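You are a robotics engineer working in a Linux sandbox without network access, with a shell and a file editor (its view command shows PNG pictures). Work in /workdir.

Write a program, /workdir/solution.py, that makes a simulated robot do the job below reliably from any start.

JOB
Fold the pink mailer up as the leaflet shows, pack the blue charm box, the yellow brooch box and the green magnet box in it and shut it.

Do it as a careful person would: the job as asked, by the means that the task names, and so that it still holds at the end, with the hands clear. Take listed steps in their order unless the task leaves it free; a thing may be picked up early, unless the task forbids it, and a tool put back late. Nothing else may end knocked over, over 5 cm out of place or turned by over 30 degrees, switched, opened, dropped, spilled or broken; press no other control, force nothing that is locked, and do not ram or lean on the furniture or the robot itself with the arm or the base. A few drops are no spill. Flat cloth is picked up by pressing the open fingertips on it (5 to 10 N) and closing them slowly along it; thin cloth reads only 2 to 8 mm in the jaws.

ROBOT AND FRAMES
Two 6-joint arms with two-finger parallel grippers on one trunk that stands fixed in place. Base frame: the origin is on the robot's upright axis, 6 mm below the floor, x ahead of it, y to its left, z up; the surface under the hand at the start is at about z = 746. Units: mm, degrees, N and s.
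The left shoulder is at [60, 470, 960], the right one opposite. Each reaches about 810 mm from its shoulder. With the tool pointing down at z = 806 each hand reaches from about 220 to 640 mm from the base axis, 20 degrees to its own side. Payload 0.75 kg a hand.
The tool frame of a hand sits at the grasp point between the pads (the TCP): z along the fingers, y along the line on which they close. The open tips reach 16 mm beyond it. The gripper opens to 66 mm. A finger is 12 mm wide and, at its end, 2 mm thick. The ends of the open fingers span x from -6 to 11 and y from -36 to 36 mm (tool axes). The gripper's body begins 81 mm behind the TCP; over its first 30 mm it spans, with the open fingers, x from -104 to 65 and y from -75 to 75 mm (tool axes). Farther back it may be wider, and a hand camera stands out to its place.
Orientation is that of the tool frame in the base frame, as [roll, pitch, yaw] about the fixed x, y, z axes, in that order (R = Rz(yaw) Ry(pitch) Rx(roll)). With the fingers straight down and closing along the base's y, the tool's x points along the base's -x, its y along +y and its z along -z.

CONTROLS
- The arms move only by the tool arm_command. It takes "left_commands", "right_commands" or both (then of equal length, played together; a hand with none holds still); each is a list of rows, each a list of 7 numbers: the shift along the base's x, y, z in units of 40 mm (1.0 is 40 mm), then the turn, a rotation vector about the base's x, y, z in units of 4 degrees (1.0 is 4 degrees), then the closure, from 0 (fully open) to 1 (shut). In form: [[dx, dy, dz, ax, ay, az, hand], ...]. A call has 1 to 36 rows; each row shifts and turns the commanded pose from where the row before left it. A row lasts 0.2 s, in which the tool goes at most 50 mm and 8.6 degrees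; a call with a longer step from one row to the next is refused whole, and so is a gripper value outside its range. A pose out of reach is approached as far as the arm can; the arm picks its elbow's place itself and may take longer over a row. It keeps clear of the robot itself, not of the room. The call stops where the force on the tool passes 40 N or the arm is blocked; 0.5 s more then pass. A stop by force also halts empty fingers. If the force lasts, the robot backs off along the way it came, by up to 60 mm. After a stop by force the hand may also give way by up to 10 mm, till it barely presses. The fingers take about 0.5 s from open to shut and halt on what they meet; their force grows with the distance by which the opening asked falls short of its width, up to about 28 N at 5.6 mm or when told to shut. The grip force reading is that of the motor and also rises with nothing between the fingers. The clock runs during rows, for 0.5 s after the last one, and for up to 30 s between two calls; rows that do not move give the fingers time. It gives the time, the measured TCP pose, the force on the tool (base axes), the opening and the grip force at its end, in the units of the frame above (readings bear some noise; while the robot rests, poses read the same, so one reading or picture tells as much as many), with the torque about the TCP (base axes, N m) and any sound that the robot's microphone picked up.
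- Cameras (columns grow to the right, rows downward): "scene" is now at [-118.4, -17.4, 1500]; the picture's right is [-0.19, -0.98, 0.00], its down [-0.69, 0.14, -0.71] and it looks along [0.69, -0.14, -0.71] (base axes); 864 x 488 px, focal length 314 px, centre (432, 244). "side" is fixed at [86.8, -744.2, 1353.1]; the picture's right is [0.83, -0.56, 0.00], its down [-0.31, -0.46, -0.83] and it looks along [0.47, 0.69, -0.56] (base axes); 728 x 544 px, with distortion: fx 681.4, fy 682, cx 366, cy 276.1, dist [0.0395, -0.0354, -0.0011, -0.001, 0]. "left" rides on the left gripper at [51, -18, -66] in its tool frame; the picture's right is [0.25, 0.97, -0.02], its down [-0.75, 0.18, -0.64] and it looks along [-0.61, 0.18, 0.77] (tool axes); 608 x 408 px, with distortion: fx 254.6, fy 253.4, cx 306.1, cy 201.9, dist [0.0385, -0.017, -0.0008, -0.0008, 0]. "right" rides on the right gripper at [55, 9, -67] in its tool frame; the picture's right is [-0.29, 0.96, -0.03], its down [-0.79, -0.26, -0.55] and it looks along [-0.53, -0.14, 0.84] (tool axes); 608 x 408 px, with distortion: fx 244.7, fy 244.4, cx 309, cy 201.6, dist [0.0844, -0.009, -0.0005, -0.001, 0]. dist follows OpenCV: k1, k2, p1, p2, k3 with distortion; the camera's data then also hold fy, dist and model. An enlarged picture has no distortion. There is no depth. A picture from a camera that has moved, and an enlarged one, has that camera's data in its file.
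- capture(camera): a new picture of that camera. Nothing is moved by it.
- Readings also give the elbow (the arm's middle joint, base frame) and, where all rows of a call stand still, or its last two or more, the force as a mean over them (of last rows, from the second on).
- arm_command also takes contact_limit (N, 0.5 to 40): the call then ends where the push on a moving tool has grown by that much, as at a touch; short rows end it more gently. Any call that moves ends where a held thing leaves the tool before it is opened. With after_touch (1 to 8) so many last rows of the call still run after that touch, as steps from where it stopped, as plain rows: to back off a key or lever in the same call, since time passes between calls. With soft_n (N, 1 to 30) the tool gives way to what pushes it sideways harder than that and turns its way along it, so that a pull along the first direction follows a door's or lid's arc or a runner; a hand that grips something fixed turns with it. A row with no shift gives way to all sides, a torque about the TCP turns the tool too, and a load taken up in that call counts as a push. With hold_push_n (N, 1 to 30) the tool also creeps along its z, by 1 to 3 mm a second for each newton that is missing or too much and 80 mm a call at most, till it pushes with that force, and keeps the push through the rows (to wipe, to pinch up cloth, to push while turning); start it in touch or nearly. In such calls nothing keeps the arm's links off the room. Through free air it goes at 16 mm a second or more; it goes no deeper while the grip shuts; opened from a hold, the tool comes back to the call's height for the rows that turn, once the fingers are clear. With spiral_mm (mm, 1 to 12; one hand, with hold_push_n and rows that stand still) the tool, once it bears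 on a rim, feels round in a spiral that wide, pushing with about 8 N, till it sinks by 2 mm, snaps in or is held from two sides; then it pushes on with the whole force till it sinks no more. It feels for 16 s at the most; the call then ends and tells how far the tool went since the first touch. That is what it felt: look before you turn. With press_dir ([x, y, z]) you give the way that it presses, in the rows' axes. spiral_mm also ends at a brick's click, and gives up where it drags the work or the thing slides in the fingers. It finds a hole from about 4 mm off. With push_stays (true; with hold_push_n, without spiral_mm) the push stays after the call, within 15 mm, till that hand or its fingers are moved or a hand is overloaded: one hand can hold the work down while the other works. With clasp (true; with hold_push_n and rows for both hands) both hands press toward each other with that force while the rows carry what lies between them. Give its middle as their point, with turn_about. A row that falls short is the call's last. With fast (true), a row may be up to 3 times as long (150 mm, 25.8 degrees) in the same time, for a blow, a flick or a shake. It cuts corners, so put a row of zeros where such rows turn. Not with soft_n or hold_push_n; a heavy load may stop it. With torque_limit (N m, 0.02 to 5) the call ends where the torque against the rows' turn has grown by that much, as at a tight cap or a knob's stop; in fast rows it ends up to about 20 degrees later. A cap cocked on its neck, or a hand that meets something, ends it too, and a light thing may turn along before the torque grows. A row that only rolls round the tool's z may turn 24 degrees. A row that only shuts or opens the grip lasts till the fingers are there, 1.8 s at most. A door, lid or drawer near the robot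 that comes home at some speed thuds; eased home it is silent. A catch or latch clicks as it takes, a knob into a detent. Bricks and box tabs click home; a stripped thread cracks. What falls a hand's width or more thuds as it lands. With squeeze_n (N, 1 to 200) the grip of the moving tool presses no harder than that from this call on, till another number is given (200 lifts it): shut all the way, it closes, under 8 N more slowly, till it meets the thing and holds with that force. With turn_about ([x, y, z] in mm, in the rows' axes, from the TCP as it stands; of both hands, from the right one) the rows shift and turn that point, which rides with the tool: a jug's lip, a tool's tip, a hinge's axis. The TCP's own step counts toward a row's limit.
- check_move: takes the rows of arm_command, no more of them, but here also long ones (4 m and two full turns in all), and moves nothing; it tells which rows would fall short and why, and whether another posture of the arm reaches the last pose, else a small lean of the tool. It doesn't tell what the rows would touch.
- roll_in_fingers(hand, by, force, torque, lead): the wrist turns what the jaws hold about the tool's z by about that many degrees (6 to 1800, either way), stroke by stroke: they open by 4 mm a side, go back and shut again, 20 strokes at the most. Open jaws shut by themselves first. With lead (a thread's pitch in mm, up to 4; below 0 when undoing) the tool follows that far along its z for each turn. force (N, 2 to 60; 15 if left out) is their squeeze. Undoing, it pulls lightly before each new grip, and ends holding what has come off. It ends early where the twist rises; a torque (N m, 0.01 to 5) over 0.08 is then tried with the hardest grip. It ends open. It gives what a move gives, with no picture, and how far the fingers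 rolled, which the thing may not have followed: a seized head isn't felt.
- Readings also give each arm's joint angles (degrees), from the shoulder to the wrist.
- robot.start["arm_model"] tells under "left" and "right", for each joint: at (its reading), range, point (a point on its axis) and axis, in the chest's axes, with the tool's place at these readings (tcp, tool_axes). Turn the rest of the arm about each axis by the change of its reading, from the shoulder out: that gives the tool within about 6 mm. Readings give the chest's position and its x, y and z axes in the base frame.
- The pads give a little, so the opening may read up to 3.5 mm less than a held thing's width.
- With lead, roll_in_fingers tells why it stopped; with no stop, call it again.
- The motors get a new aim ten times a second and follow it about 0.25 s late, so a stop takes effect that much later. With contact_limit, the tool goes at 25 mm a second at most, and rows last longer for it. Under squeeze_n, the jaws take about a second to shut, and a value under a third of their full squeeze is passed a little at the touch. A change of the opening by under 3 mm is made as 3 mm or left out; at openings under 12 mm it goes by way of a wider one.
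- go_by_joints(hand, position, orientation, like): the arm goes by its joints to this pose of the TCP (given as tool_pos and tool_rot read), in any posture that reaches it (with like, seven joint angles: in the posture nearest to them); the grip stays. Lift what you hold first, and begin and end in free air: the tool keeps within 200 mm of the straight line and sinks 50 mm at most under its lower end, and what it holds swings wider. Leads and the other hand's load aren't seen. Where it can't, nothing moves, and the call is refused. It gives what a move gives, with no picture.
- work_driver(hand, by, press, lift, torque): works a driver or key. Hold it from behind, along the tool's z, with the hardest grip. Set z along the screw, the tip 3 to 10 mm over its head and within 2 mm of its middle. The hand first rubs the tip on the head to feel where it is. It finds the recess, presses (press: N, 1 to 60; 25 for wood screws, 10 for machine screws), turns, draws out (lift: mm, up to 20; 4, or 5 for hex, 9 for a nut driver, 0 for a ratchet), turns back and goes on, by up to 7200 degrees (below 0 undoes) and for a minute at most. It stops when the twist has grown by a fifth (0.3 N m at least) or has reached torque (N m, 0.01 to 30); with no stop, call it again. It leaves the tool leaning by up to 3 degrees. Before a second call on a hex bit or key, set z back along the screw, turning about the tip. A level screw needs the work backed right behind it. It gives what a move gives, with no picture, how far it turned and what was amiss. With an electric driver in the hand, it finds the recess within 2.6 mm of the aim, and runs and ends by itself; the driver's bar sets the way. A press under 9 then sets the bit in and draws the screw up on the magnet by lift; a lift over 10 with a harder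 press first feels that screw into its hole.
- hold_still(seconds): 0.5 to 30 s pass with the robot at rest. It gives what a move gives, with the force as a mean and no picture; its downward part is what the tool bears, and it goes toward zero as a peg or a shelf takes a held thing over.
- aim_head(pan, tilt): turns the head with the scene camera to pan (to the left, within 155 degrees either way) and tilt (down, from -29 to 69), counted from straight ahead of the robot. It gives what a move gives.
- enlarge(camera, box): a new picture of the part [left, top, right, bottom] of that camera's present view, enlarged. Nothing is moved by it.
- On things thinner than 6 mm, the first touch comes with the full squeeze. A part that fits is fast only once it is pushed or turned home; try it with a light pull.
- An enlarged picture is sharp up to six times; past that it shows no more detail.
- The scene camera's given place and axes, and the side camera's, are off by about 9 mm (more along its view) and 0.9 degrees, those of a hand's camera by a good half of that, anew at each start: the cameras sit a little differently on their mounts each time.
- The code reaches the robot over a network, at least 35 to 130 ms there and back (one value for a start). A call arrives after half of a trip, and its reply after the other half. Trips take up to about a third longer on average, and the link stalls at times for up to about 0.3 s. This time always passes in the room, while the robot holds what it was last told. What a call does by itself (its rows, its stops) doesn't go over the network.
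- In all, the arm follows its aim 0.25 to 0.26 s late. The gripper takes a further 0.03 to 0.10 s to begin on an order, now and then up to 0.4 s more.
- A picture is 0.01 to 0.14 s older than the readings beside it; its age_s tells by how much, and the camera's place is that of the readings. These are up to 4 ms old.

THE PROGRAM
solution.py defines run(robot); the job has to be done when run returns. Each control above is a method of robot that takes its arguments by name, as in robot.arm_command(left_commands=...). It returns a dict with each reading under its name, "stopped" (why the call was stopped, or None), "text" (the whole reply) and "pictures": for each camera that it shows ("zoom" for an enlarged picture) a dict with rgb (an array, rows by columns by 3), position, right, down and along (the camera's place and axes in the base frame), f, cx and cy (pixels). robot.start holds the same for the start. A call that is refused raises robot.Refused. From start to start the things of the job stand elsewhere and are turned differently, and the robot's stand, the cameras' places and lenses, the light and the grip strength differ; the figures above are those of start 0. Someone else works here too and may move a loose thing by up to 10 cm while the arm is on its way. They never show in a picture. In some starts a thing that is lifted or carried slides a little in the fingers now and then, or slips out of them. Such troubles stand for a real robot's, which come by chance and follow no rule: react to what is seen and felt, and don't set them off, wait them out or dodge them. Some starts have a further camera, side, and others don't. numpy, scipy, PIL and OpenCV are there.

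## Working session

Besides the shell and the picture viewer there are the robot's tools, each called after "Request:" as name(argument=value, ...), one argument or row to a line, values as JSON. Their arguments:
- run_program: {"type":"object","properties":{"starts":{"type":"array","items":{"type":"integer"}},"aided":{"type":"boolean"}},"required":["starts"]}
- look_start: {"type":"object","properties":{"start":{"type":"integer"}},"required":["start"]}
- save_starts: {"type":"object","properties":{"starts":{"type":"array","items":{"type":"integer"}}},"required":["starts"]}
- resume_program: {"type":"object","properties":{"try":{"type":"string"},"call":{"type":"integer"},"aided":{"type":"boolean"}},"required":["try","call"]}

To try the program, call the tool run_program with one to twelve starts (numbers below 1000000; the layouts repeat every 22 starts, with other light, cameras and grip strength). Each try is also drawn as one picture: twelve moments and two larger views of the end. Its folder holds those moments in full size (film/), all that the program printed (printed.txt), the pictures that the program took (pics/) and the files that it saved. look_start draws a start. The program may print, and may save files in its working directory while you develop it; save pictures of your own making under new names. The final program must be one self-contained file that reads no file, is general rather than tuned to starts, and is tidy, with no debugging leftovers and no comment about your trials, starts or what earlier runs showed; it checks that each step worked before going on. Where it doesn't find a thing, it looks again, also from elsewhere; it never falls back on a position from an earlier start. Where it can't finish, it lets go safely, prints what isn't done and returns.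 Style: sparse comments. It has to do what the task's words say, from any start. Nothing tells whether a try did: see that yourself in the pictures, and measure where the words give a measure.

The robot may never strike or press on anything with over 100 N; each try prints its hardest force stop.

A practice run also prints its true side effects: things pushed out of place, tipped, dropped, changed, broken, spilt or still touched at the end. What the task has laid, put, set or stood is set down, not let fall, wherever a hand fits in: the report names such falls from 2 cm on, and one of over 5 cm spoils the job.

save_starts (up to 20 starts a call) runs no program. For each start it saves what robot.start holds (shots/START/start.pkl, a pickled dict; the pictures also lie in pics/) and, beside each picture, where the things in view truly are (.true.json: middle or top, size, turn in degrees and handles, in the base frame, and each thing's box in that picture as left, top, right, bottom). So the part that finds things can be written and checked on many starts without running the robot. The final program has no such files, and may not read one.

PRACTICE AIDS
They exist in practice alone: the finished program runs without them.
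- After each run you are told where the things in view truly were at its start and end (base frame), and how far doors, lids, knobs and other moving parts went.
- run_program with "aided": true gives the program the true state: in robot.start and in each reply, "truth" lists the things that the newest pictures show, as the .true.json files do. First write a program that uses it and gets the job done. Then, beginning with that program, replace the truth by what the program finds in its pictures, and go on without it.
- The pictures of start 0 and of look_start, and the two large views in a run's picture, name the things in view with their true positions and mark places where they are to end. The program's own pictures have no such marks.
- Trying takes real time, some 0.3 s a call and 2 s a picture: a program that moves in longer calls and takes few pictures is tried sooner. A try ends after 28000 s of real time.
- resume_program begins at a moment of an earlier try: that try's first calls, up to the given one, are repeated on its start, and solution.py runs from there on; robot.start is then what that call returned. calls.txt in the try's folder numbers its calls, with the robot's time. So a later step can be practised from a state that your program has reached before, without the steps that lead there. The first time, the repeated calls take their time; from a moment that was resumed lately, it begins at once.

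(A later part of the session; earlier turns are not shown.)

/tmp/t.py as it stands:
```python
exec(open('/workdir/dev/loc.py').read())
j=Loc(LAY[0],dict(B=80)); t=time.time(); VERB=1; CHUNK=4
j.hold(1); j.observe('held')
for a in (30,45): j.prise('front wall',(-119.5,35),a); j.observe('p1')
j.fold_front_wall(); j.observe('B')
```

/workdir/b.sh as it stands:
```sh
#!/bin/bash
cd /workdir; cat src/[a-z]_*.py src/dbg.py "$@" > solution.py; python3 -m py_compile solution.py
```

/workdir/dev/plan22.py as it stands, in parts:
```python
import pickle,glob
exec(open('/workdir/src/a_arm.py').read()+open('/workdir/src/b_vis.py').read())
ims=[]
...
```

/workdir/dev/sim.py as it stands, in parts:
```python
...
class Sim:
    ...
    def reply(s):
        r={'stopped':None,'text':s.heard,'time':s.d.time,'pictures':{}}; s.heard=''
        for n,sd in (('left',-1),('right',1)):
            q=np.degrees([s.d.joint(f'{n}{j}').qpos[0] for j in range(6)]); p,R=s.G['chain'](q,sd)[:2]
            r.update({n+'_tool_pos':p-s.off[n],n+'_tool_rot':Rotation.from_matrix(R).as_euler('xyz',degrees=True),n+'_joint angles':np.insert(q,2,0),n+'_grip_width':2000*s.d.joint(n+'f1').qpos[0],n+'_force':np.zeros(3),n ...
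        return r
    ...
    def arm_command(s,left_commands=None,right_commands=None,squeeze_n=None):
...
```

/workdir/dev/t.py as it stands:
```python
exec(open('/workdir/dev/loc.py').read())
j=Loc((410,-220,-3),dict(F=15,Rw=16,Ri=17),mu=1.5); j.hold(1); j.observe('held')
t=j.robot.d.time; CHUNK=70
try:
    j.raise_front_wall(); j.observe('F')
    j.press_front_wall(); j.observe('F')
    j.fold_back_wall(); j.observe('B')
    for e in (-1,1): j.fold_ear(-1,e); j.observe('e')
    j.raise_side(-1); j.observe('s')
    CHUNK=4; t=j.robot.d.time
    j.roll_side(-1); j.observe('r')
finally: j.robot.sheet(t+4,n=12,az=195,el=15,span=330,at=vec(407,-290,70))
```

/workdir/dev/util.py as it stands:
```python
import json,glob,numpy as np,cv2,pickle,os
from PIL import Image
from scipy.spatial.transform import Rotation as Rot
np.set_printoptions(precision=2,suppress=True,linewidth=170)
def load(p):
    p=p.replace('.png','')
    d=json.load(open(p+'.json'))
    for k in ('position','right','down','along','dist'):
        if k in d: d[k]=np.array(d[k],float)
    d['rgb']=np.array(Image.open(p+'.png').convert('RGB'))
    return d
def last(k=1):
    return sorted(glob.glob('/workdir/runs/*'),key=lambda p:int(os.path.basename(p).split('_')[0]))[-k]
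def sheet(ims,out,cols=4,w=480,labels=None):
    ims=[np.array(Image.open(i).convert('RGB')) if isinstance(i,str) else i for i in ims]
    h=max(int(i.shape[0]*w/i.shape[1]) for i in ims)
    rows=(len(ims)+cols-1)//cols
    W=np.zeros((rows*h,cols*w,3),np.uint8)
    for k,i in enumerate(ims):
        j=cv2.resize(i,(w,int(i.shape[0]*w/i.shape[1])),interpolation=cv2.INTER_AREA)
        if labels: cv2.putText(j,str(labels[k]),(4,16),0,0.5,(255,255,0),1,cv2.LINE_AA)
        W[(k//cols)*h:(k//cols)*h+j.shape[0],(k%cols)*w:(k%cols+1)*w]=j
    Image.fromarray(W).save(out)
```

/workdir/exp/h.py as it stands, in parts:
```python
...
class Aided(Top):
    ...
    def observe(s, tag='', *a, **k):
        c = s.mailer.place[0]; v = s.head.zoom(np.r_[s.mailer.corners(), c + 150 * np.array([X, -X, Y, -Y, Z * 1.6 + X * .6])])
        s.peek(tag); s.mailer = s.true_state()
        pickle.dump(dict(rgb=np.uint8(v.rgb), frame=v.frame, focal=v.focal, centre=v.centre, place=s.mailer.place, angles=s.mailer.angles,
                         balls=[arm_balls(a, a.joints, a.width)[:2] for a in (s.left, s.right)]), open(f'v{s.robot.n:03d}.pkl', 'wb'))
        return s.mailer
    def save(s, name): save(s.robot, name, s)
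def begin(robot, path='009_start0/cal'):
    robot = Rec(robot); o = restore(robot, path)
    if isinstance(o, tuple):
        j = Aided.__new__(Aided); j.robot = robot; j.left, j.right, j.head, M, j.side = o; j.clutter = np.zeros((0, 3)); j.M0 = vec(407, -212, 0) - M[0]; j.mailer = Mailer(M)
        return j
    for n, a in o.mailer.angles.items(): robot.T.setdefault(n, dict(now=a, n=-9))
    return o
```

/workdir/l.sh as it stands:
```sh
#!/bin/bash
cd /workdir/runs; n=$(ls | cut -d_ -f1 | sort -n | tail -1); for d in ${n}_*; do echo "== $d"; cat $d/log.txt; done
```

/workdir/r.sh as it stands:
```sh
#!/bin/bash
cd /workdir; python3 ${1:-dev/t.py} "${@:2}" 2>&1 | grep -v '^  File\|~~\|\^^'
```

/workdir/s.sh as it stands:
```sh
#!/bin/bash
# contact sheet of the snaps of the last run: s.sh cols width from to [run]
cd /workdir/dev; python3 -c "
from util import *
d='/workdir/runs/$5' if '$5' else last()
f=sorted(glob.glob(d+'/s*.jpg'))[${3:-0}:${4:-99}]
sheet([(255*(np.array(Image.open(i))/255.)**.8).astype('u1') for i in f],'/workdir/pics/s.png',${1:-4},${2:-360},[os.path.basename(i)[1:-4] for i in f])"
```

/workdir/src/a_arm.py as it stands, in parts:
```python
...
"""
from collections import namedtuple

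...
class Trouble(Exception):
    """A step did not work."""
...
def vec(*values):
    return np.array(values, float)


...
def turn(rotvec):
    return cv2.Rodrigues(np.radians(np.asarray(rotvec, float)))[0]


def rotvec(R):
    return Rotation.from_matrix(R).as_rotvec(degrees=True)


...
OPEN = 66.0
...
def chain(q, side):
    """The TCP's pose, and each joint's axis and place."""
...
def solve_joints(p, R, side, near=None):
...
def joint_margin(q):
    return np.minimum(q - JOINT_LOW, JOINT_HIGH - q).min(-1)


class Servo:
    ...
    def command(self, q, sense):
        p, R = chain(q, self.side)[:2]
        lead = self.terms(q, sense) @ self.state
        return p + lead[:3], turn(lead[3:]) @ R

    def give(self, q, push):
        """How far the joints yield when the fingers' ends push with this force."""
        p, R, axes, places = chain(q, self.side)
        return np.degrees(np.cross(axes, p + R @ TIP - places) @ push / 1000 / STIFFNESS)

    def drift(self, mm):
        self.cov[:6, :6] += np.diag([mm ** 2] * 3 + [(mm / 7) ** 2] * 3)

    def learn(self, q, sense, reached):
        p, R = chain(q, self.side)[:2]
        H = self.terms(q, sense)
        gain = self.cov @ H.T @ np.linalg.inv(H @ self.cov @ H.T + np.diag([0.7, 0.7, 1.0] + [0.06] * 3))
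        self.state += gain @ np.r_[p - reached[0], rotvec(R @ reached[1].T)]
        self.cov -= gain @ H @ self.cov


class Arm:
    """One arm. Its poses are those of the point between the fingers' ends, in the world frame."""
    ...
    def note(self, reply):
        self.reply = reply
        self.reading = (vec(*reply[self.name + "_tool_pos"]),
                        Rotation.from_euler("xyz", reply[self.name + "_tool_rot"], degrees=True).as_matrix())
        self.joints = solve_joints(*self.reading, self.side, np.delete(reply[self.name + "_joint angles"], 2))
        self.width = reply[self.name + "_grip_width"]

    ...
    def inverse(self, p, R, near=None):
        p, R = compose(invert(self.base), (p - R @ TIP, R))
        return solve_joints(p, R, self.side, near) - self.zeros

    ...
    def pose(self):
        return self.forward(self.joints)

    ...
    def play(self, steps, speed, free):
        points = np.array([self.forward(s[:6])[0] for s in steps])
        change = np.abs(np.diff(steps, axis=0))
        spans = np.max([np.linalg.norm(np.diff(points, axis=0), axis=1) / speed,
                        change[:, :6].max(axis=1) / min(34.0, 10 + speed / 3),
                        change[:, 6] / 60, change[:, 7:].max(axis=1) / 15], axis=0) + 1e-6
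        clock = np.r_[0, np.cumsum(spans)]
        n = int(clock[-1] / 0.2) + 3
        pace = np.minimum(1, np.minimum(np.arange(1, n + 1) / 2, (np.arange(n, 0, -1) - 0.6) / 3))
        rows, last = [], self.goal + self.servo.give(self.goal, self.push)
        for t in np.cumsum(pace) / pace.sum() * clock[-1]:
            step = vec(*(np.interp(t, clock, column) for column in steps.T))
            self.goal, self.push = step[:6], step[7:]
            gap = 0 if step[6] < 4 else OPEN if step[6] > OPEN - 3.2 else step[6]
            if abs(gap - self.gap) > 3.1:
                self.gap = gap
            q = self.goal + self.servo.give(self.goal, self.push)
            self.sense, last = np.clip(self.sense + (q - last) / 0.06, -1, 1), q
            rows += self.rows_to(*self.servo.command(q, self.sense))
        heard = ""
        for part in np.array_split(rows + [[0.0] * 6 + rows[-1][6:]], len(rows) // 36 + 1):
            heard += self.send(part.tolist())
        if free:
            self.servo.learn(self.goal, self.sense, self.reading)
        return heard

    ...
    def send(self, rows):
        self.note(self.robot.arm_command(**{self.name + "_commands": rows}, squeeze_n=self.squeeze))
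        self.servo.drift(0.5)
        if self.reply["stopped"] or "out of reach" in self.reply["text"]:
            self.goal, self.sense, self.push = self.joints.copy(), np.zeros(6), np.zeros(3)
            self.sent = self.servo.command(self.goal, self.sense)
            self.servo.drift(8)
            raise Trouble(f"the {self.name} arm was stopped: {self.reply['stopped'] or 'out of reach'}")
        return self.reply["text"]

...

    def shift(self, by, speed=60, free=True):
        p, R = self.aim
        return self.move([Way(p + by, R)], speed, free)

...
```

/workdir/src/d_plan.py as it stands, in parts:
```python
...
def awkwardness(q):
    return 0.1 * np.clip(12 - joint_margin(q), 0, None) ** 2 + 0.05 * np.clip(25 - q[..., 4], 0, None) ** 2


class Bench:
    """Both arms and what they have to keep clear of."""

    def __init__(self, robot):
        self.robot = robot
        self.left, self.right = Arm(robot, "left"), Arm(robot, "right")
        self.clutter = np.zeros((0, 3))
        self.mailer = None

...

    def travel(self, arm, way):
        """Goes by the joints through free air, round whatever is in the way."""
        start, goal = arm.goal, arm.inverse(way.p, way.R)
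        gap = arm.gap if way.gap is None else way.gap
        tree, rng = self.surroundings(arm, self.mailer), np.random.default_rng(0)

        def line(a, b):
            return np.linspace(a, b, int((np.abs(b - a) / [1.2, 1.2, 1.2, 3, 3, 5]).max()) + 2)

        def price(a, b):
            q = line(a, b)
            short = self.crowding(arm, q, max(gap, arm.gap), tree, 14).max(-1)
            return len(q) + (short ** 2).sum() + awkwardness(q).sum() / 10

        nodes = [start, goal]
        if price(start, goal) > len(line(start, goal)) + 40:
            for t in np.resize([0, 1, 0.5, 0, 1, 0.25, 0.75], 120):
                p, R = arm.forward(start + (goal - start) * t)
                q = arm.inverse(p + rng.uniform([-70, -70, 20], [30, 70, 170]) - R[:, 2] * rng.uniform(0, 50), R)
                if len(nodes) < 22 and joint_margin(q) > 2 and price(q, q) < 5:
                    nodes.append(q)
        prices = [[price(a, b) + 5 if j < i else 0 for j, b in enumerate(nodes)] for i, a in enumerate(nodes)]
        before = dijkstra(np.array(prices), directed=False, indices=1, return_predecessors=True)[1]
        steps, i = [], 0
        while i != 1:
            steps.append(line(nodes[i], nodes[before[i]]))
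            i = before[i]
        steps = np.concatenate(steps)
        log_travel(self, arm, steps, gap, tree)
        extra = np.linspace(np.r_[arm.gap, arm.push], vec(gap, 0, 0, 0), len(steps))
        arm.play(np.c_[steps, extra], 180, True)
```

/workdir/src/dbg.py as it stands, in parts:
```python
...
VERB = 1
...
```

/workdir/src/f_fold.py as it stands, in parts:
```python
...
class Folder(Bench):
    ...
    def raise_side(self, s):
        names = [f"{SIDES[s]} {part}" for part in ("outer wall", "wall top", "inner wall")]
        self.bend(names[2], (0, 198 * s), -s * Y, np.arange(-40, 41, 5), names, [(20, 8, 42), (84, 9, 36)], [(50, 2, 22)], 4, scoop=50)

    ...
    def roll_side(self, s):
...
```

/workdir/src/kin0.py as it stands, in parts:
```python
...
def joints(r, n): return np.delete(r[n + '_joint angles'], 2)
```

```bash
cd /workdir && ./l.sh
```

```text
== 041_start0
   plan r 36@-117 36@-117:45[3/20 fing(296,-275,19)] 36@-117 33@-62 47@-39 31@-71 31@-103
268s met (408,-214) y4 F=67 Lo=-4 Lt=2 Li=3 Ri=17 Rw=17 t 2 w 2.1 [ 9  5 -2]
272s there (409,-215) y4 F=129 Ri=17 Rw=17 t 2 w 1.9 [-16  -5   4]
276s set (409,-215) y4 F=129 Ri=17 Rw=17 t 2 w 1.9 [-16  -5   4]
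280s back (409,-214) y4 F=79 Lo=-4 Lt=2 Li=3 Ri=17 Rw=17 t 1 w 1.9 [10  4 -7]
282s F (409,-215) y4 F=73 Ri=17 Rw=17 t 0 w 25.8 [ 8  4 -4]
   plan r 42@158 42@158 42@158 42@158 42@158 42@158 42@158
300s met (409,-215) y4 F=74 Ri=17 Rw=17 t 0 w 0.0 [-3 -3 -4]
302s there (409,-215) y4 F=140 Lfe=-5 Rfe=-5 Ri=17 Rw=17 t 0 w 0.0 [-9 -7 12]
308s slow (409,-215) y4 F=151 Lfe=-35 Rfe=-35 Ri=17 Rw=17 t 0 w 0.0 [-14 -11  24]
315s set (409,-215) y4 F=157 Lfe=-60 Rfe=-60 Ri=17 Rw=17 t 0 w 0.0 [-14 -11  24]
318s back (409,-215) y4 F=93 Lfe=-31 Rfe=-31 Ri=17 Rw=17 t 0 w 0.0 [ 4  6 -6]
320s F (409,-215) y4 F=93 Lfe=-31 Rfe=-31 Ri=17 Rw=17 t 0 w 0.0 [ 0 -2 -7]
CHECKPOINT F 041_start0 call 144 t 320.0 real 96
   plan r 45@-80 45@-80 59@-121 86@-97 86@-97 83@-95 78@-97
334s met (409,-215) y4 F=93 Lfe=-31 Lo=2 Rfe=-31 Ri=17 Rw=40 t 3 w 2.1 [-18   3   3]
340s there (404,-216) y3 F=93 B=66 lid=16 Lfe=-31 Lo=-2 Rfe=-31 Ri=17 Rw=19 t 0 w 2.1 [-6  4  7]
344s there (404,-215) y3 F=93 B=139 lid=-39 Lfe=-31 Lbe=-3 Lo=-7 Lt=2 Li=4 Rfe=-31 Rbe=-5 Ro=2 Ri=17 Rw=6 t 2 w 1.9 [ 0  4 20]
352s slow (404,-215) y3 F=93 B=155 lid=-59 Lfe=-31 Lbe=-48 Lo=-8 Lt=2 Li=4 Rfe=-31 Rbe=-48 Ro=3 Ri=17 Rw=6 t 2 w 1.9 [-9  3 28]
360s set (404,-215) y3 F=93 B=161 lid=-67 Lfe=-31 Lbe=-75 Lo=-8 Lt=2 Li=4 Rfe=-31 Rbe=-75 Ro=2 Ri=17 Rw=7 t 2 w 1.9 [-9  3 28]
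364s back (405,-216) y3 F=93 B=94 lid=-34 Lfe=-31 Lbe=-41 Lo=-7 Lt=2 Li=3 Rfe=-31 Rbe=-41 Ro=2 Ri=17 Rw=14 t 2 w 1.9 [-7  2 -2]
366s B (405,-216) y3 F=93 B=92 lid=-34 Lfe=-31 Lbe=-41 Rfe=-31 Rbe=-41 Ro=2 Ri=17 Rw=15 t 0 w 25.6 [-2  2 -4]
CHECKPOINT B 041_start0 call 163 t 366.3 real 164
   plan r 7@38 7@49 5@124 5@179 5@-126 5@-115 4@-133 2@-172
382s met (405,-216) y3 F=94 B=92 lid=-34 Lfe=-31 Lbe=-41 Rfe=-30 Rbe=-41 Ri=17 Rw=15 t 0 w 1.9 [-1  1  7]
390s there (405,-216) y3 F=89 B=92 lid=-34 Lfe=-31 Lbe=-41 Rfe=148 Rbe=-41 Ri=17 Rw=15 t 0 w 2.1 [ 9  4 -3]
399s set (405,-216) y3 F=88 B=92 lid=-34 Lfe=-31 Lbe=-41 Rfe=149 Rbe=-41 Ri=17 Rw=15 t 0 w 2.1 [ 9  4 -3]
402s back (405,-216) y3 F=92 B=92 lid=-34 Lfe=-31 Lbe=-41 Rfe=94 Rbe=-41 Ri=17 Rw=15 t 0 w 2.1 [-10  -4   2]
405s e (405,-216) y3 F=92 B=92 lid=-34 Lfe=-31 Lbe=-41 Rfe=88 Rbe=-41 Ri=17 Rw=15 t 0 w 26.0 [-2 -1 -6]
   plan r 29@-48 29@-48:155[3/31 motor(519,-362,160)] 30@-68:30 30@-118 30@-173 30@132 31@152 33@-179
419s met (405,-216) y3 F=92 B=87 lid=-32 Lfe=-31 Lbe=-41 Rfe=88 Rbe=-35 Ri=17 Rw=11 t 1 w 3.6 [-1 -1  2]
433s there (405,-216) y3 F=92 B=90 lid=-31 Lfe=-31 Lbe=-41 Rfe=88 Rbe=153 Ri=17 Rw=19 t 0 w 2.1 [-10  -9   6]
441s set (406,-216) y3 F=92 B=90 lid=-31 Lfe=-31 Lbe=-41 Rfe=88 Rbe=153 Ri=17 Rw=19 t 0 w 2.1 [-10  -9   6]
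444s back (405,-216) y3 F=92 B=92 lid=-31 Lfe=-31 Lbe=-41 Rfe=88 Rbe=94 Ri=17 Rw=19 t 0 w 2.1 [11  4 -5]
447s e (405,-216) y3 F=92 B=92 lid=-31 Lfe=-31 Lbe=-41 Rfe=88 Rbe=91 Ri=17 Rw=19 t 0 w 25.8 [ 6  4 -5]
CHECKPOINT E 041_start0 call 193 t 447.1 real 269
   plan r 40@-95 40@-95 40@-95 5@-173 30@103 21@107 17@-105
   ! 79 ['right hand out of reach, approached as far as the arm can: row 14 (row 14: joint 4 at its end (1 is at the shoulder); short by 3.0 mm and 5.0 degrees)']
```

```bash
cd /workdir && cat > dev/ck.py <<'E'
import re,glob,sys,time,pickle
for _f in sorted(glob.glob('/workdir/src/[a-z]_*.py'))+['/workdir/src/dbg.py','/workdir/exp/h.py']: exec(compile(open(_f).read(),_f,'exec'))
def log(*a): print(*[round(float(v),1) if isinstance(v,(float,np.floating)) else v for v in a])
class Fake:
    start={}; Refused=Exception
def load(p): return begin(Fake(),p)
E
cat > dev/t3.py <<'E'
exec(open('/workdir/dev/ck.py').read())
j=load('041_start0/E')
def play(s,steps,*a): print(steps[::4,:6]); print(s.joints, s.reply['right_joint angles']); raise SystemExit
Arm.play=play
j.raise_side(-1)
E
./r.sh dev/t3.py; tail -3 runs/041_start0/calls.txt | cut -c1-300; python3 -c "
import pickle;s=pickle.load(open('/workdir/shots/0/start.pkl','rb'));print([j['range'] for j in s['arm_model']['right']['joints']] if 'joints' in s['arm_model']['right'] else s['arm_model']['right'])"
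```

```text
   plan r 40@-95 40@-95 40@-95 5@-173 30@103 21@107 17@-105
[[ 37.4   9.  134.3 -68.3  19.1  95.3]
 [ 32.6  10.5 132.8 -57.7  22.5  81.7]
 [ 27.8  12.1 131.3 -47.1  25.9  68.2]
 [ 23.   13.6 129.8 -36.5  29.2  54.6]
 [ 18.2  15.2 128.3 -26.   32.6  41. ]
 [ 13.5  16.8 126.8 -15.4  35.9  27.4]
 [  8.7  18.3 125.3  -4.8  39.3  13.8]
 [  3.9  19.9 123.8   5.8  42.6   0.2]
 [ -0.9  21.4 122.4  16.4  46.  -13.4]
 [ -5.6  23.  120.9  27.   49.3 -27. ]
 [-10.4  24.5 119.4  37.6  52.7 -40.6]]
[ 37.5   9.  134.8 110.6 -19.  -83.5] [37.5, 9.1, 0.0, 134.6, 110.9, -19.1, -83.8]
192 447.2 s enlarge
193 447.2 s enlarge
194 450.8 s arm_command
{'at': [40.29, 6.39, 0.0, 80.07, -0.02, 94.39, 40.18], 'range': [[-175.0, 175.0], [-104.0, 70.0], [0.0, 0.0], [2.0, 178.0], [-175.0, 175.0], [-105.0, 126.0], [-175.0, 175.0]], 'point': [[60.0, -470.0, -48.0], [60.0, -470.0, 0.0], [60.0, -470.0, 0.0], [130.6, -410.1, 291.5], [282.9, -281.1, 303.9], [359.0, -216.5, 310.0], [357.9, -217.5, 205.3]], 'axis': [[0.0, 0.0, 1.0], [-0.6466, 0.7628, 0.0], [0.0, 0.0, 0.0], [-0.6466, 0.7628, 0.0], [0.7613, 0.6454, 0.0618], [-0.6466, 0.7628, -0.0004], [-0.0111, -0.0099, -0.9999]], 'slides': [False, False, False, False, False, False, False], 'tcp': [356.9, -218.5, 110.3], 'tool_axes': [[-0.9999, -0.0011, 0.0103], [-0.0012, 1.0, -0.0099], [-0.0103, -0.0099, -0.9999]]}
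```

```bash
cd /workdir && python3 - <<'E'
import re
p='src/a_arm.py'; s=open(p).read()
s=s.replace("""            heard += self.send(part.tolist())
        if free:""","""            heard += self.send(part.tolist())
        self.goal = solve_joints(*chain(self.goal, self.side)[:2], self.side, self.joints)
        if free:""")
open(p,'w').write(s)
p='src/d_plan.py'; s=open(p).read()
s=s.replace("""    return 0.1 * np.clip(12 - joint_margin(q), 0, None) ** 2 + 0.05 * np.clip(25 - q[..., 4], 0, None) ** 2""",
"""    return 0.1 * np.clip(12 - joint_margin(q), 0, None) ** 2 + 0.02 * np.clip(25 - np.abs(q[..., 4]), 0, None) ** 3""")
s=s.replace("""        def line(a, b):
            return np.linspace(a, b, int((np.abs(b - a) / [1.2, 1.2, 1.2, 3, 3, 5]).max()) + 2)

""","")
s=s.replace("""class Bench:""",'''def line(a, b):
    """Small steps between two postures. Where the wrist is straight, only its bend changes."""
    if a[4] * b[4] < 0 and a[3] != b[3]:
        middle = a + (b - a) * a[4] / (a[4] - b[4])
        bend = np.eye(6)[4] * 12 * np.sign(a[4])
        return np.concatenate([line(a, middle + bend), line(middle + bend, middle - bend), line(middle - bend, b)])
    return np.linspace(a, b, int((np.abs(b - a) / [1.2, 1.2, 1.2, 3, 3, 5]).max()) + 2)


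class Bench:''')
open(p,'w').write(s)
E
cat > exp/e.py <<'E'
def run(robot):
    global CHUNK, VERB; VERB = 1
    j = begin(robot, '041_start0/E'); a=j.right
    a.goal = solve_joints(*chain(a.goal, 1)[:2], 1, a.joints)
    CHUNK=70
    j.raise_side(-1); j.observe('s'); j.save('S')
    CHUNK=2
    j.roll_side(-1); j.observe('r'); j.save('R')
E
./b.sh exp/h.py exp/e.py
```

```text
(no output)
```

Request:
resume_program(
  try="041_start0",
  call=193,
  aided=true,
)

```text
start 0: the program crashed; ended at 450 s after 1 calls; force stops 0; side effects: mailer left inner is still touched; picture: runs/042_start0/film.png
truly, at the start (base frame, mm): pink mailer middle [407.0, -212.0, 747.0], turned -87.0 degrees; blue charm box middle [514.0, 93.0, 759.0], turned -51.0 degrees; pink mailer inside top [411.0, -212.0, 749.0], turned -87.0 degrees; yellow brooch box middle [340.0, 71.0, 759.0], turned -22.0 degrees; green magnet box middle [420.0, 90.0, 759.0], turned 131.0 degrees; white order tray middle [423.0, 79.0, 752.0], turned -85.0 degrees; pink mailer left inner wall middle [397.0, -18.0, 747.0], turned to 0.0 degrees (shut 90.0, open 0.0); pink mailer left wall top middle [398.0, -52.0, 747.0], turned to 0.0 degrees (shut 90.0, open 0.0); pink mailer left outer wall middle [400.0, -87.0, 747.0], turned to -0.0 degrees (shut 90.0, open 0.0); pink mailer left front ear middle [314.0, -102.0, 747.0], turned to -0.0 degrees (shut 90.0, open 0.0); pink mailer front wall middle [320.0, -217.0, 747.0], turned to 0.0 degrees (shut 90.0, open 0.0); pink mailer left back ear middle [487.0, -92.0, 747.0], turned to 0.0 degrees (shut 90.0, open 0.0); apple doll arm middle [542.0, 261.0, 767.0], turned -87.0 degrees; pink mailer right front ear middle [327.0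, -332.0, 747.0], turned to -0.0 degrees (shut 90.0, open 0.0); pink mailer right outer wall middle [414.0, -337.0, 747.0], turned to -0.0 degrees (shut 90.0, open 0.0); pink mailer back wall middle [495.0, -207.0, 747.0], turned to -0.0 degrees (shut 90.0, open 0.0)
truly, at the end (base frame, mm): pink mailer middle [407.0, -213.0, 747.0], turned -87.0 degrees; blue charm box middle [514.0, 93.0, 759.0], turned -51.0 degrees; pink mailer inside top [411.0, -212.0, 749.0], turned -87.0 degrees; yellow brooch box middle [340.0, 71.0, 759.0], turned -22.0 degrees; green magnet box middle [420.0, 90.0, 759.0], turned 131.0 degrees; pink mailer left inner wall middle [397.0, -19.0, 747.0], turned to 0.6 degrees (shut 90.0, open 0.0); pink mailer left wall top middle [399.0, -53.0, 747.0], turned to -0.5 degrees (shut 90.0, open 0.0); pink mailer right lid wing middle [486.0, -313.0, 862.0], turned to 19.3 degrees (shut 90.0, open 0.0); pink mailer left outer wall middle [401.0, -88.0, 747.0], turned to 0.0 degrees (shut 90.0, open 0.0); pink mailer left front ear middle [333.0, -105.0, 778.0], turned to -31.3 degrees (shut 90.0, open 0.0); pink mailer lid middle [488.0, -209.0, 858.0], turned to -31.3 degrees (shut 90.0, open 0.0); white order tray middle [423.0, 79.0, 752.0], turned -85.0 degrees; pink mailer left back ear middle [473.0, -100.0, 778.0], turned to -41.2 degrees (shut 90.0, open 0.0); pink mailer right back ear middle [442.0, -300.0, 776.0], turned to 91.0 degrees (shut 90.0, open 0.0); pink mailer right front ear middle [382.0, -305.0, 776.0], turned to 88.3 degrees (shut 90.0, open 0.0); pink mailer tuck flap middle [528.0, -207.0, 931.0], turned to 0.1 degrees (shut 90.0, open 0.0)
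truly, parts that move: pink mailer left inner wall turns from 90 (shut) to 0 (open) degrees: 0 at the start, 0 to 4 on the way, 0.6 at the end; pink mailer left wall top turns from 90 (shut) to 0 (open) degrees: 0 at the start, -0.5 to 2.4 on the way, -0.5 at the end; pink mailer left outer wall turns from 90 (shut) to 0 (open) degrees: -0 at the start, -8.5 to 1.7 on the way, 0 at the end; pink mailer left front ear turns from 90 (shut) to 0 (open) degrees: -0 at the start, -60.3 to -0 on the way, -31.3 at the end; pink mailer front wall turns from 90 (shut) to 0 (open) degrees: 0 at the start, 0 to 157.1 on the way, 92.4 at the end; pink mailer left back ear turns from 90 (shut) to 0 (open) degrees: 0 at the start, -74.7 to 1.4 on the way, -41.2 at the end; pink mailer right front ear turns from 90 (shut) to 0 (open) degrees: -0 at the start, -60.3 to 148.6 on the way, 88.3 at the end; pink mailer right outer wall turns from 90 (shut) to 0 (open) degrees: -0 at the start, -0 to 2.6 on the way, 0.5 at the end
Traceback (most recent call last):
  File "solution.py", line 1169, in run
    j.raise_side(-1); j.observe('s'); j.save('S')
    ~~~~~~~~~~~~^^^^
  File "solution.py", line 1030, in raise_side
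    self.bend(names[2], (0, 198 * s), -s * Y, np.arange(-40, 41, 5), names, [(20, 8, 42), (84, 9, 36)], [(50, 2, 22)], 4, scoop=50)
    ~~~~~~~~~^^^^^^^^^^^^^^^^^^^^^^^^^^^^^^^^^^^^^^^^^^^^^^^^^^^^^^^^^^^^^^^^^^^^^^^^^^^^^^^^^^^^^^^^^^^^^^^^^^^^^^^^^^^^^^^^^^^^^^
  File "solution.py", line 999, in bend
    self.stroke(coming, keys, list(map(key, self.shapes(names, there[-1:] + back))), dwell, True, 2 * bool(push))
    ~~~~~~~~~~~^^^^^^^^^^^^^^^^^^^^^^^^^^^^^^^^^^^^^^^^^^^^^^^^^^^^^^^^^^^^^^^^^^^^^^^^^^^^^^^^^^^^^^^^^^^^^^^^^^
  File "solution.py", line 964, in stroke
    self.travel(arm, pick(coming[0]))
    ~~~~~~~~~~~^^^^^^^^^^^^^^^^^^^^^^
  File "solution.py", line 851, in travel
    arm.play(np.c_[steps, extra], 180, True)
    ~~~~~~~~^^^^^^^^^^^^^^^^^^^^^^^^^^^^^^^^
  File "solution.py", line 254, in play
    heard += self.send(part.tolist())
             ~~~~~~~~~^^^^^^^^^^^^^^^
  File "solution.py", line 273, in send
    raise Trouble(f"the {self.name} arm was stopped: {self.reply['stopped'] or 'out of reach'}")
<run_path>.Trouble: the right arm was stopped: out of reach
```

```bash
cd /workdir && ./l.sh; ./s.sh 4 380 4 20
```

```text
== 042_start0
   plan r 40@-95 40@-95 40@-95 5@-173 30@103 21@107 17@-105
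   ! 1 ["right hand out of reach, approached as far as the arm can: row 7 (row 7: the arm can't take that pose from this posture; short by 4.0 mm and 1.0 degrees)"]Traceback (most recent call last):
  File "<string>", line 5, in <module>
    sheet([(255*(np.array(Image.open(i))/255.)**.8).astype('u1') for i in f],'/workdir/pics/s.png',4,380,[os.path.basename(i)[1:-4] for i in f])
    ~~~~~^^^^^^^^^^^^^^^^^^^^^^^^^^^^^^^^^^^^^^^^^^^^^^^^^^^^^^^^^^^^^^^^^^^^^^^^^^^^^^^^^^^^^^^^^^^^^^^^^^^^^^^^^^^^^^^^^^^^^^^^^^^^^^^^^^^^^^^
  File "/workdir/dev/util.py", line 16, in sheet
    h=max(int(i.shape[0]*w/i.shape[1]) for i in ims)
ValueError: max() iterable argument is empty
```

View /workdir/pics/s.png

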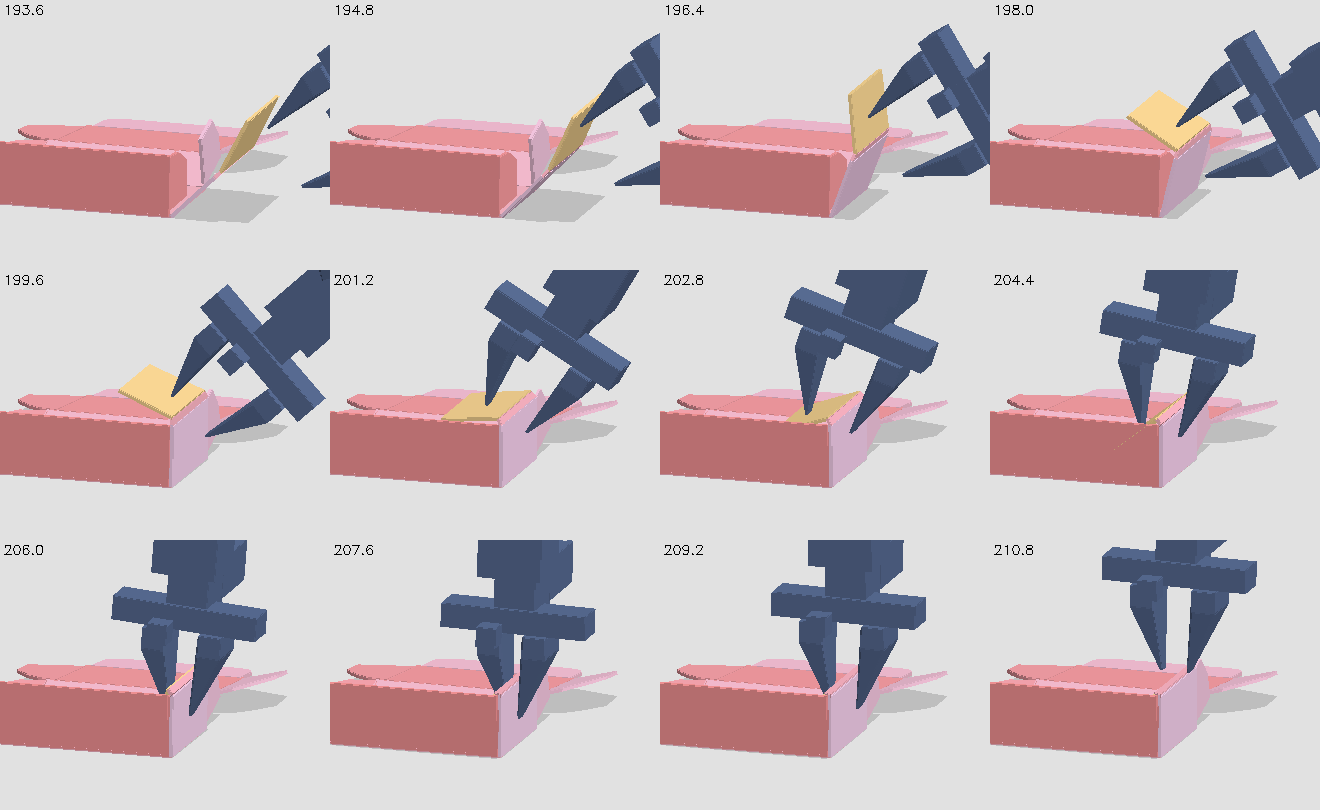

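```bash
cd /workdir && python3 - <<'E'
p='src/a_arm.py'; s=open(p).read()
old=s[s.index("        self.servo.drift(0.5)\n"):s.index("        return self.reply[\"text\"]")]
new='''        self.servo.drift(20 if "out of reach" in self.reply["text"] else 0.5)
        if self.reply["stopped"]:
            self.goal, self.sense, self.push = self.joints.copy(), np.zeros(6), np.zeros(3)
            self.sent = self.servo.command(self.goal, self.sense)
            self.servo.drift(8)
            raise Trouble(f"the {self.name} arm was stopped: {self.reply['stopped']}")
'''
s=s.replace(old,new)
open(p,'w').write(s)
p='src/d_plan.py'; s=open(p).read()
s=s.replace('''    def travel(self, arm, way):
        """Goes by the joints through free air, round whatever is in the way."""
        start, goal = arm.goal, arm.inverse(way.p, way.R)
        gap = arm.gap if way.gap is None else way.gap
        tree, rng =''','''    def travel(self, arm, way):
        """Goes by the joints through free air, round whatever is in the way."""
        goal, gap = arm.inverse(way.p, way.R), arm.gap if way.gap is None else way.gap
        for _ in range(4):
            steps = self.route(arm, arm.goal, goal, gap)
            extra = np.linspace(np.r_[arm.gap, arm.push], vec(gap, 0, 0, 0), len(steps))
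            arm.play(np.c_[steps, extra], 180, True)
            if np.abs(arm.joints - goal).max() < 4 and np.linalg.norm(arm.pose[0] - way.p) < 6:
                return
        raise Trouble(f"the {arm.name} hand does not get to its aim")

    def route(self, arm, start, goal, gap):
        tree, rng =''')
s=s.replace('''        extra = np.linspace(np.r_[arm.gap, arm.push], vec(gap, 0, 0, 0), len(steps))
        arm.play(np.c_[steps, extra], 180, True)
''','''        return steps
''') if False else s[:s.rindex("        extra = np.linspace")]+"        return steps\n\n\n"
open(p,'w').write(s)
E
./b.sh exp/h.py exp/e.py; rm pics/s.png
```

```text
(no output)
```

Request:
resume_program(
  try="041_start0",
  call=193,
  aided=true,
)

```text
start 0: the program crashed; ended at 509 s after 38 calls; force stops 0; side effects: mailer right inner is still touched; mailer left inner is still touched; picture: runs/043_start0/film.png
truly, at the start (base frame, mm): pink mailer middle [407.0, -212.0, 747.0], turned -87.0 degrees; blue charm box middle [514.0, 93.0, 759.0], turned -51.0 degrees; pink mailer inside top [411.0, -212.0, 749.0], turned -87.0 degrees; yellow brooch box middle [340.0, 71.0, 759.0], turned -22.0 degrees; green magnet box middle [420.0, 90.0, 759.0], turned 131.0 degrees; white order tray middle [423.0, 79.0, 752.0], turned -85.0 degrees; pink mailer left inner wall middle [397.0, -18.0, 747.0], turned to 0.0 degrees (shut 90.0, open 0.0); pink mailer left wall top middle [398.0, -52.0, 747.0], turned to 0.0 degrees (shut 90.0, open 0.0); pink mailer left outer wall middle [400.0, -87.0, 747.0], turned to -0.0 degrees (shut 90.0, open 0.0); pink mailer left front ear middle [314.0, -102.0, 747.0], turned to -0.0 degrees (shut 90.0, open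 0.0); pink mailer front wall middle [320.0, -217.0, 747.0], turned to 0.0 degrees (shut 90.0, open 0.0); pink mailer left back ear middle [487.0, -92.0, 747.0], turned to 0.0 degrees (shut 90.0, open 0.0); apple doll arm middle [542.0, 261.0, 767.0], turned -87.0 degrees; pink mailer right front ear middle [327.0, -332.0, 747.0], turned to -0.0 degrees (shut 90.0, open 0.0); pink mailer right outer wall middle [414.0, -337.0, 747.0], turned to -0.0 degrees (shut 90.0, open 0.0); pink mailer back wall middle [495.0, -207.0, 747.0], turned to -0.0 degrees (shut 90.0, open 0.0)
truly, at the end (base frame, mm): pink mailer middle [408.0, -213.0, 747.0], turned -87.0 degrees; blue charm box middle [514.0, 93.0, 759.0], turned -51.0 degrees; pink mailer inside top [412.0, -212.0, 749.0], turned -87.0 degrees; yellow brooch box middle [340.0, 71.0, 759.0], turned -22.0 degrees; green magnet box middle [420.0, 90.0, 759.0], turned 131.0 degrees; pink mailer right wall top middle [412.0, -302.0, 810.0], turned to 98.3 degrees (shut 90.0, open 0.0); pink mailer right outer wall middle [412.0, -306.0, 779.0], turned to 90.2 degrees (shut 90.0, open 0.0); pink mailer right inner wall middle [411.0, -286.0, 781.0], turned to 56.8 degrees (shut 90.0, open 0.0); pink mailer left inner wall middle [397.0, -19.0, 747.0], turned to 0.4 degrees (shut 90.0, open 0.0); pink mailer left wall top middle [399.0, -53.0, 747.0], turned to -0.4 degrees (shut 90.0, open 0.0); pink mailer right back ear middle [443.0, -300.0, 777.0], turned to 90.8 degrees (shut 90.0, open 0.0); pink mailer right front ear middle [381.0, -304.0, 777.0], turned to 90.0 degrees (shut 90.0, open 0.0); pink mailer left outer wall middle [401.0, -88.0, 747.0], turned to 0.0 degrees (shut 90.0, open 0.0); pink mailer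 right lid wing middle [490.0, -312.0, 862.0], turned to 19.1 degrees (shut 90.0, open 0.0); pink mailer back wall middle [464.0, -210.0, 779.0], turned to 90.7 degrees (shut 90.0, open 0.0); pink mailer left front ear middle [333.0, -105.0, 778.0], turned to -31.3 degrees (shut 90.0, open 0.0)
truly, parts that move: pink mailer left inner wall turns from 90 (shut) to 0 (open) degrees: 0 at the start, 0 to 0.8 on the way, 0.4 at the end; pink mailer left wall top turns from 90 (shut) to 0 (open) degrees: 0 at the start, -0.5 to 1.1 on the way, -0.4 at the end; pink mailer left outer wall turns from 90 (shut) to 0 (open) degrees: -0 at the start, -0 to 4 on the way, 0 at the end; pink mailer left front ear turns from 90 (shut) to 0 (open) degrees: -0 at the start, -31.3 to -0 on the way, -31.3 at the end; pink mailer front wall turns from 90 (shut) to 0 (open) degrees: 0 at the start, 0 to 92.4 on the way, 91.2 at the end; pink mailer left back ear turns from 90 (shut) to 0 (open) degrees: 0 at the start, -41.2 to 0 on the way, -41.2 at the end; pink mailer right front ear turns from 90 (shut) to 0 (open) degrees: -0 at the start, -0 to 94.6 on the way, 90 at the end; pink mailer right outer wall turns from 90 (shut) to 0 (open) degrees: -0 at the start, -0 to 90.6 on the way, 90.2 at the end
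Traceback (most recent call last):
  File "solution.py", line 1178, in run
    j.roll_side(-1); j.observe('r'); j.save('R')
    ~~~~~~~~~~~^^^^
  File "solution.py", line 1068, in roll_side
    self.follow(list(map(pick, keys[2:])), 40, "roll")
    ~~~~~~~~~~~^^^^^^^^^^^^^^^^^^^^^^^^^^^^^^^^^^^^^^^
  File "solution.py", line 962, in follow
    heard += self.right.move(ways[i:i + CHUNK], speed)
             ~~~~~~~~~~~~~~~^^^^^^^^^^^^^^^^^^^^^^^^^^
  File "solution.py", line 231, in move
    return self.play(steps, speed, free)
           ~~~~~~~~~^^^^^^^^^^^^^^^^^^^^
  File "solution.py", line 254, in play
    heard += self.send(part.tolist())
             ~~~~~~~~~^^^^^^^^^^^^^^^
  File "solution.py", line 273, in send
    raise Trouble(f"the {self.name} arm was stopped: {self.reply['stopped']}")
<run_path>.Trouble: the right arm was stopped: stopped in row 3 (right hand): the held thing left the tool; the commanded pose is now the measured one
```

```bash
cd /workdir && ./l.sh; ./s.sh 4 380 4 20
```

```text
== 043_start0
   plan r 40@-95 40@-95 40@-95 5@-173 30@103 21@107 17@-105
   ! 1 ["right hand out of reach, approached as far as the arm can: row 7 (row 7: the arm can't take that pose from this posture; short by 4.0 mm and 1.0 degrees)"]
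467s met (405,-216) y3 F=92 B=92 lid=-31 Lfe=-31 Lbe=-41 Lo=2 Rfe=88 Rbe=91 Ro=3 Rt=5 Ri=28 Rw=19 t 3 w 6.3 [-6  8  3]
472s there (405,-216) y3 F=92 B=91 lid=-31 Lfe=-31 Lbe=-41 Lo=4 Rfe=90 Rbe=91 Ro=88 Rt=7 Ri=30 Rw=19 t 4 w 1.9 [-8 -8  1]
477s set (405,-216) y3 F=92 B=91 lid=-31 Lfe=-31 Lbe=-41 Lo=4 Rfe=90 Rbe=91 Ro=88 Rt=7 Ri=30 Rw=19 t 4 w 1.9 [-8 -8  1]
480s back (405,-215) y3 F=93 B=91 lid=-31 Lfe=-31 Lbe=-41 Lo=3 Rfe=88 Rbe=91 Ro=43 Rt=3 Ri=23 Rw=19 t 5 w 1.9 [1 2 4]
483s s (405,-216) y3 F=92 B=91 lid=-31 Lfe=-31 Lbe=-41 Rfe=88 Rbe=91 Ro=48 Ri=20 Rw=19 t 0 w 25.8 [-1  0 -6]
CHECKPOINT S 043_start0 call 210 t 483.0 real 46
   plan r 55@-99 55@-99 55@-99 31@-107 13@-136 11@-148 10@-170 10@-170
491s roll (405,-216) y3 F=92 B=91 lid=-31 Lfe=-31 Lbe=-41 Rfe=88 Rbe=91 Ro=58 Ri=20 Rw=19 t 0 w 65.7 [ 8 -3 -6]
493s roll (405,-216) y3 F=92 B=91 lid=-31 Lfe=-31 Lbe=-41 Rfe=89 Rbe=91 Ro=75 Ri=20 Rw=19 t 0 w 65.7 [ 3 -2  2]
495s roll (405,-216) y3 F=92 B=91 lid=-31 Lfe=-31 Lbe=-41 Rfe=90 Rbe=91 Ro=90 Rt=6 Ri=25 Rw=19 t 0 w 65.9 [ 0 -2  5]
496s roll (405,-216) y3 F=92 B=91 lid=-31 Lfe=-31 Lbe=-41 Rfe=90 Rbe=91 Ro=90 Rt=5 Ri=25 Rw=19 t 0 w 53.8 [ 6 -3 -6]
498s roll (405,-216) y3 F=92 B=91 lid=-31 Lfe=-31 Lbe=-41 Rfe=95 Rbe=96 Ro=91 Rt=26 Ri=30 Rw=19 t 1 w 48.1 [ 3 -8 -2]
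501s roll (405,-216) y3 F=92 B=91 lid=-31 Lfe=-31 Lbe=-41 Rfe=93 Rbe=94 Ro=90 Rt=53 Ri=38 Rw=19 t 0 w 48.7 [ 0 -2 -2]
503s roll (405,-216) y3 F=91 B=91 lid=-31 Lfe=-31 Lbe=-41 Rfe=90 Rbe=91 Ro=90 Rt=66 Ri=43 Rw=19 t 0 w 44.7 [-7 -4  3]
506s roll (405,-216) y3 F=91 B=91 lid=-31 Lfe=-31 Lbe=-41 Rfe=90 Rbe=91 Ro=90 Rt=70 Ri=56 Rw=19 t 0 w 39.5 [-8 -3  3]
508s roll (405,-216) y3 F=91 B=91 lid=-31 Lfe=-31 Lbe=-41 Rfe=90 Rbe=91 Ro=90 Rt=85 Ri=56 Rw=19 t 0 w 31.5 [-5 -4  4]
   ! 38 ['stopped in row 3 (right hand): the held thing left the tool; the commanded pose is now the measured one']
```

View /workdir/pics/s.png

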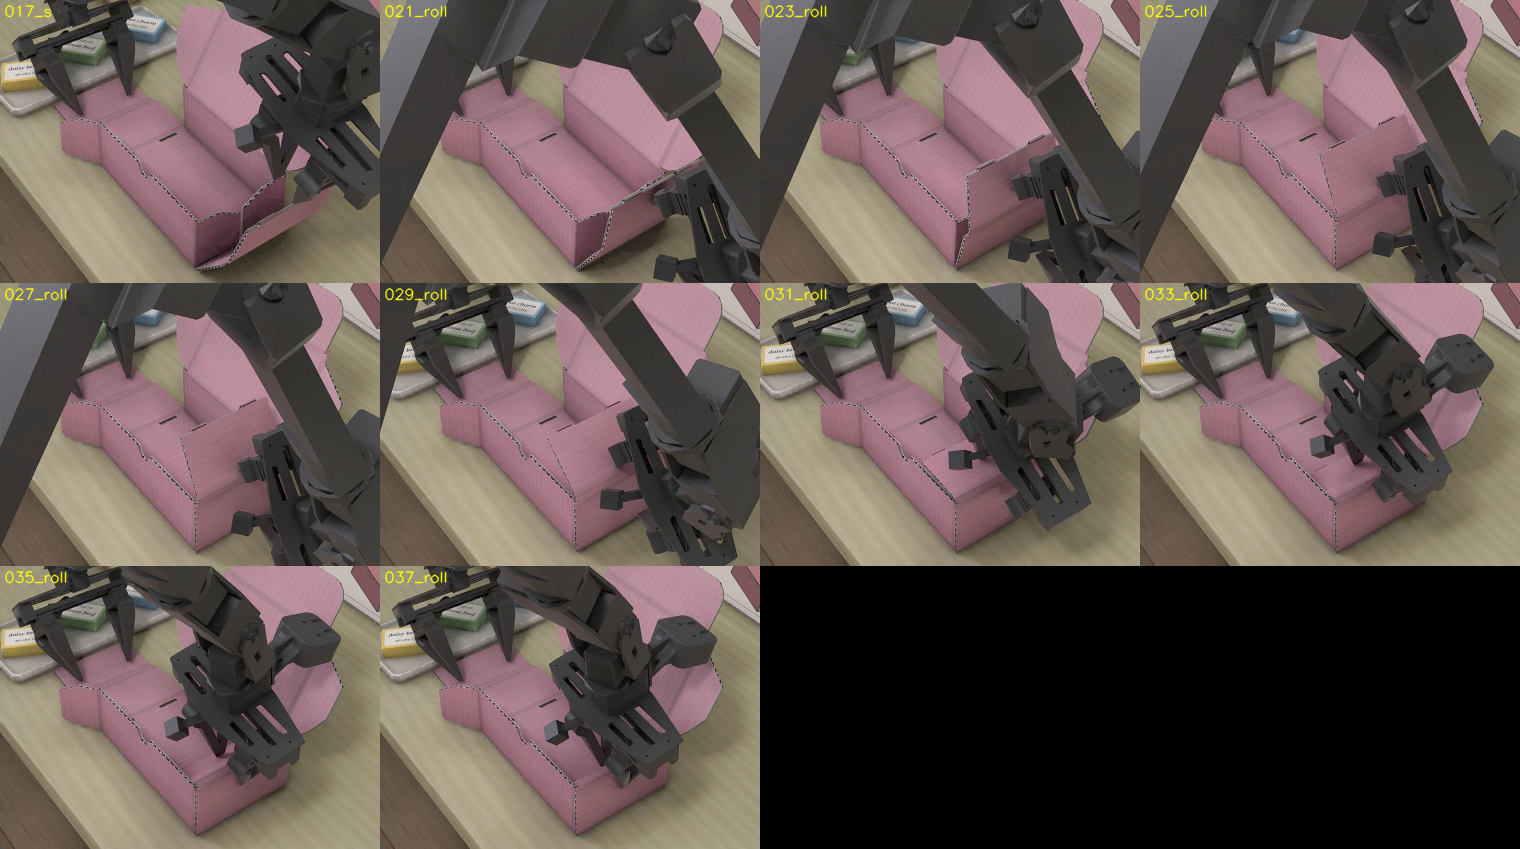

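```bash
cd /workdir && python3 - <<'E'
p='src/a_arm.py'; s=open(p).read()
old=s[s.index("        rows, last = [], self.goal"):s.index("    def shift(self")]
new='''        commands, last = [], self.goal + self.servo.give(self.goal, self.push)
        for t in np.cumsum(pace) / pace.sum() * clock[-1]:
            step = vec(*(np.interp(t, clock, column) for column in steps.T))
            self.goal, self.push = step[:6], step[7:]
            gap = 0 if step[6] < 4 else OPEN if step[6] > OPEN - 3.2 else step[6]
            if abs(gap - self.gap) > 3.1:
                self.gap = gap
            q = self.goal + self.servo.give(self.goal, self.push)
            self.sense, last = np.clip(self.sense + (q - last) / 0.06, -1, 1), q
            commands.append((*self.servo.command(q, self.sense), self.gap))
        heard = self.send(commands + commands[-1:])
        self.goal = solve_joints(*chain(self.goal, self.side)[:2], self.side, self.joints)
        if free:
            self.servo.learn(self.goal, self.sense, self.reading)
        return heard

    def row_to(self, p, R, gap):
        shift, swing = p - self.sent[0], rotvec(R @ self.sent[1].T)
        share = 1 / max(1, np.linalg.norm(shift) / 48, np.linalg.norm(swing) / 8.4)
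        self.sent = (self.sent[0] + shift * share, turn(swing * share) @ self.sent[1])
        return np.r_[shift * share / 40, swing * share / 4, np.clip(1 - gap / OPEN, 0, 1)].tolist()

    def send(self, commands):
        heard = ""
        while commands:
            count = -(-len(commands) // (len(commands) // 36 + 1))
            rows = [self.row_to(*command) for command in commands[:count]]
            self.note(self.robot.arm_command(**{self.name + "_commands": rows}, squeeze_n=self.squeeze))
            heard += self.reply["text"]
            self.servo.drift(20 if "out of reach" in self.reply["text"] else 0.5)
            if why := self.reply["stopped"]:
                count = int((re.findall(r"row (\\d+)", why) or [count])[0])
                self.sent = self.servo.command(self.joints, np.zeros(6))
                self.servo.drift(8)
                if "left the tool" not in why or commands[count - 1][2] == 0:
                    self.goal, self.gap = self.joints.copy(), commands[count - 1][2]
                    self.sense, self.push = np.zeros(6), np.zeros(3)
                    raise Trouble(f"the {self.name} arm was {why}")
            commands = commands[count:]
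        return heard

    def grip(self, gap):
        self.gap = gap
        return self.send([(*self.sent, gap)] * 2)

'''
s=s.replace(old,new).replace("from collections import namedtuple","import re\nfrom collections import namedtuple")
open(p,'w').write(s)
E
cat > exp/e.py <<'E'
def run(robot):
    global CHUNK, VERB; VERB = 1
    j = begin(robot, '043_start0/S'); a=j.right
    CHUNK=10
    j.roll_side(-1); j.observe('r'); j.save('R')
E
./b.sh exp/h.py exp/e.py; rm pics/s.png
```

```text
(no output)
```

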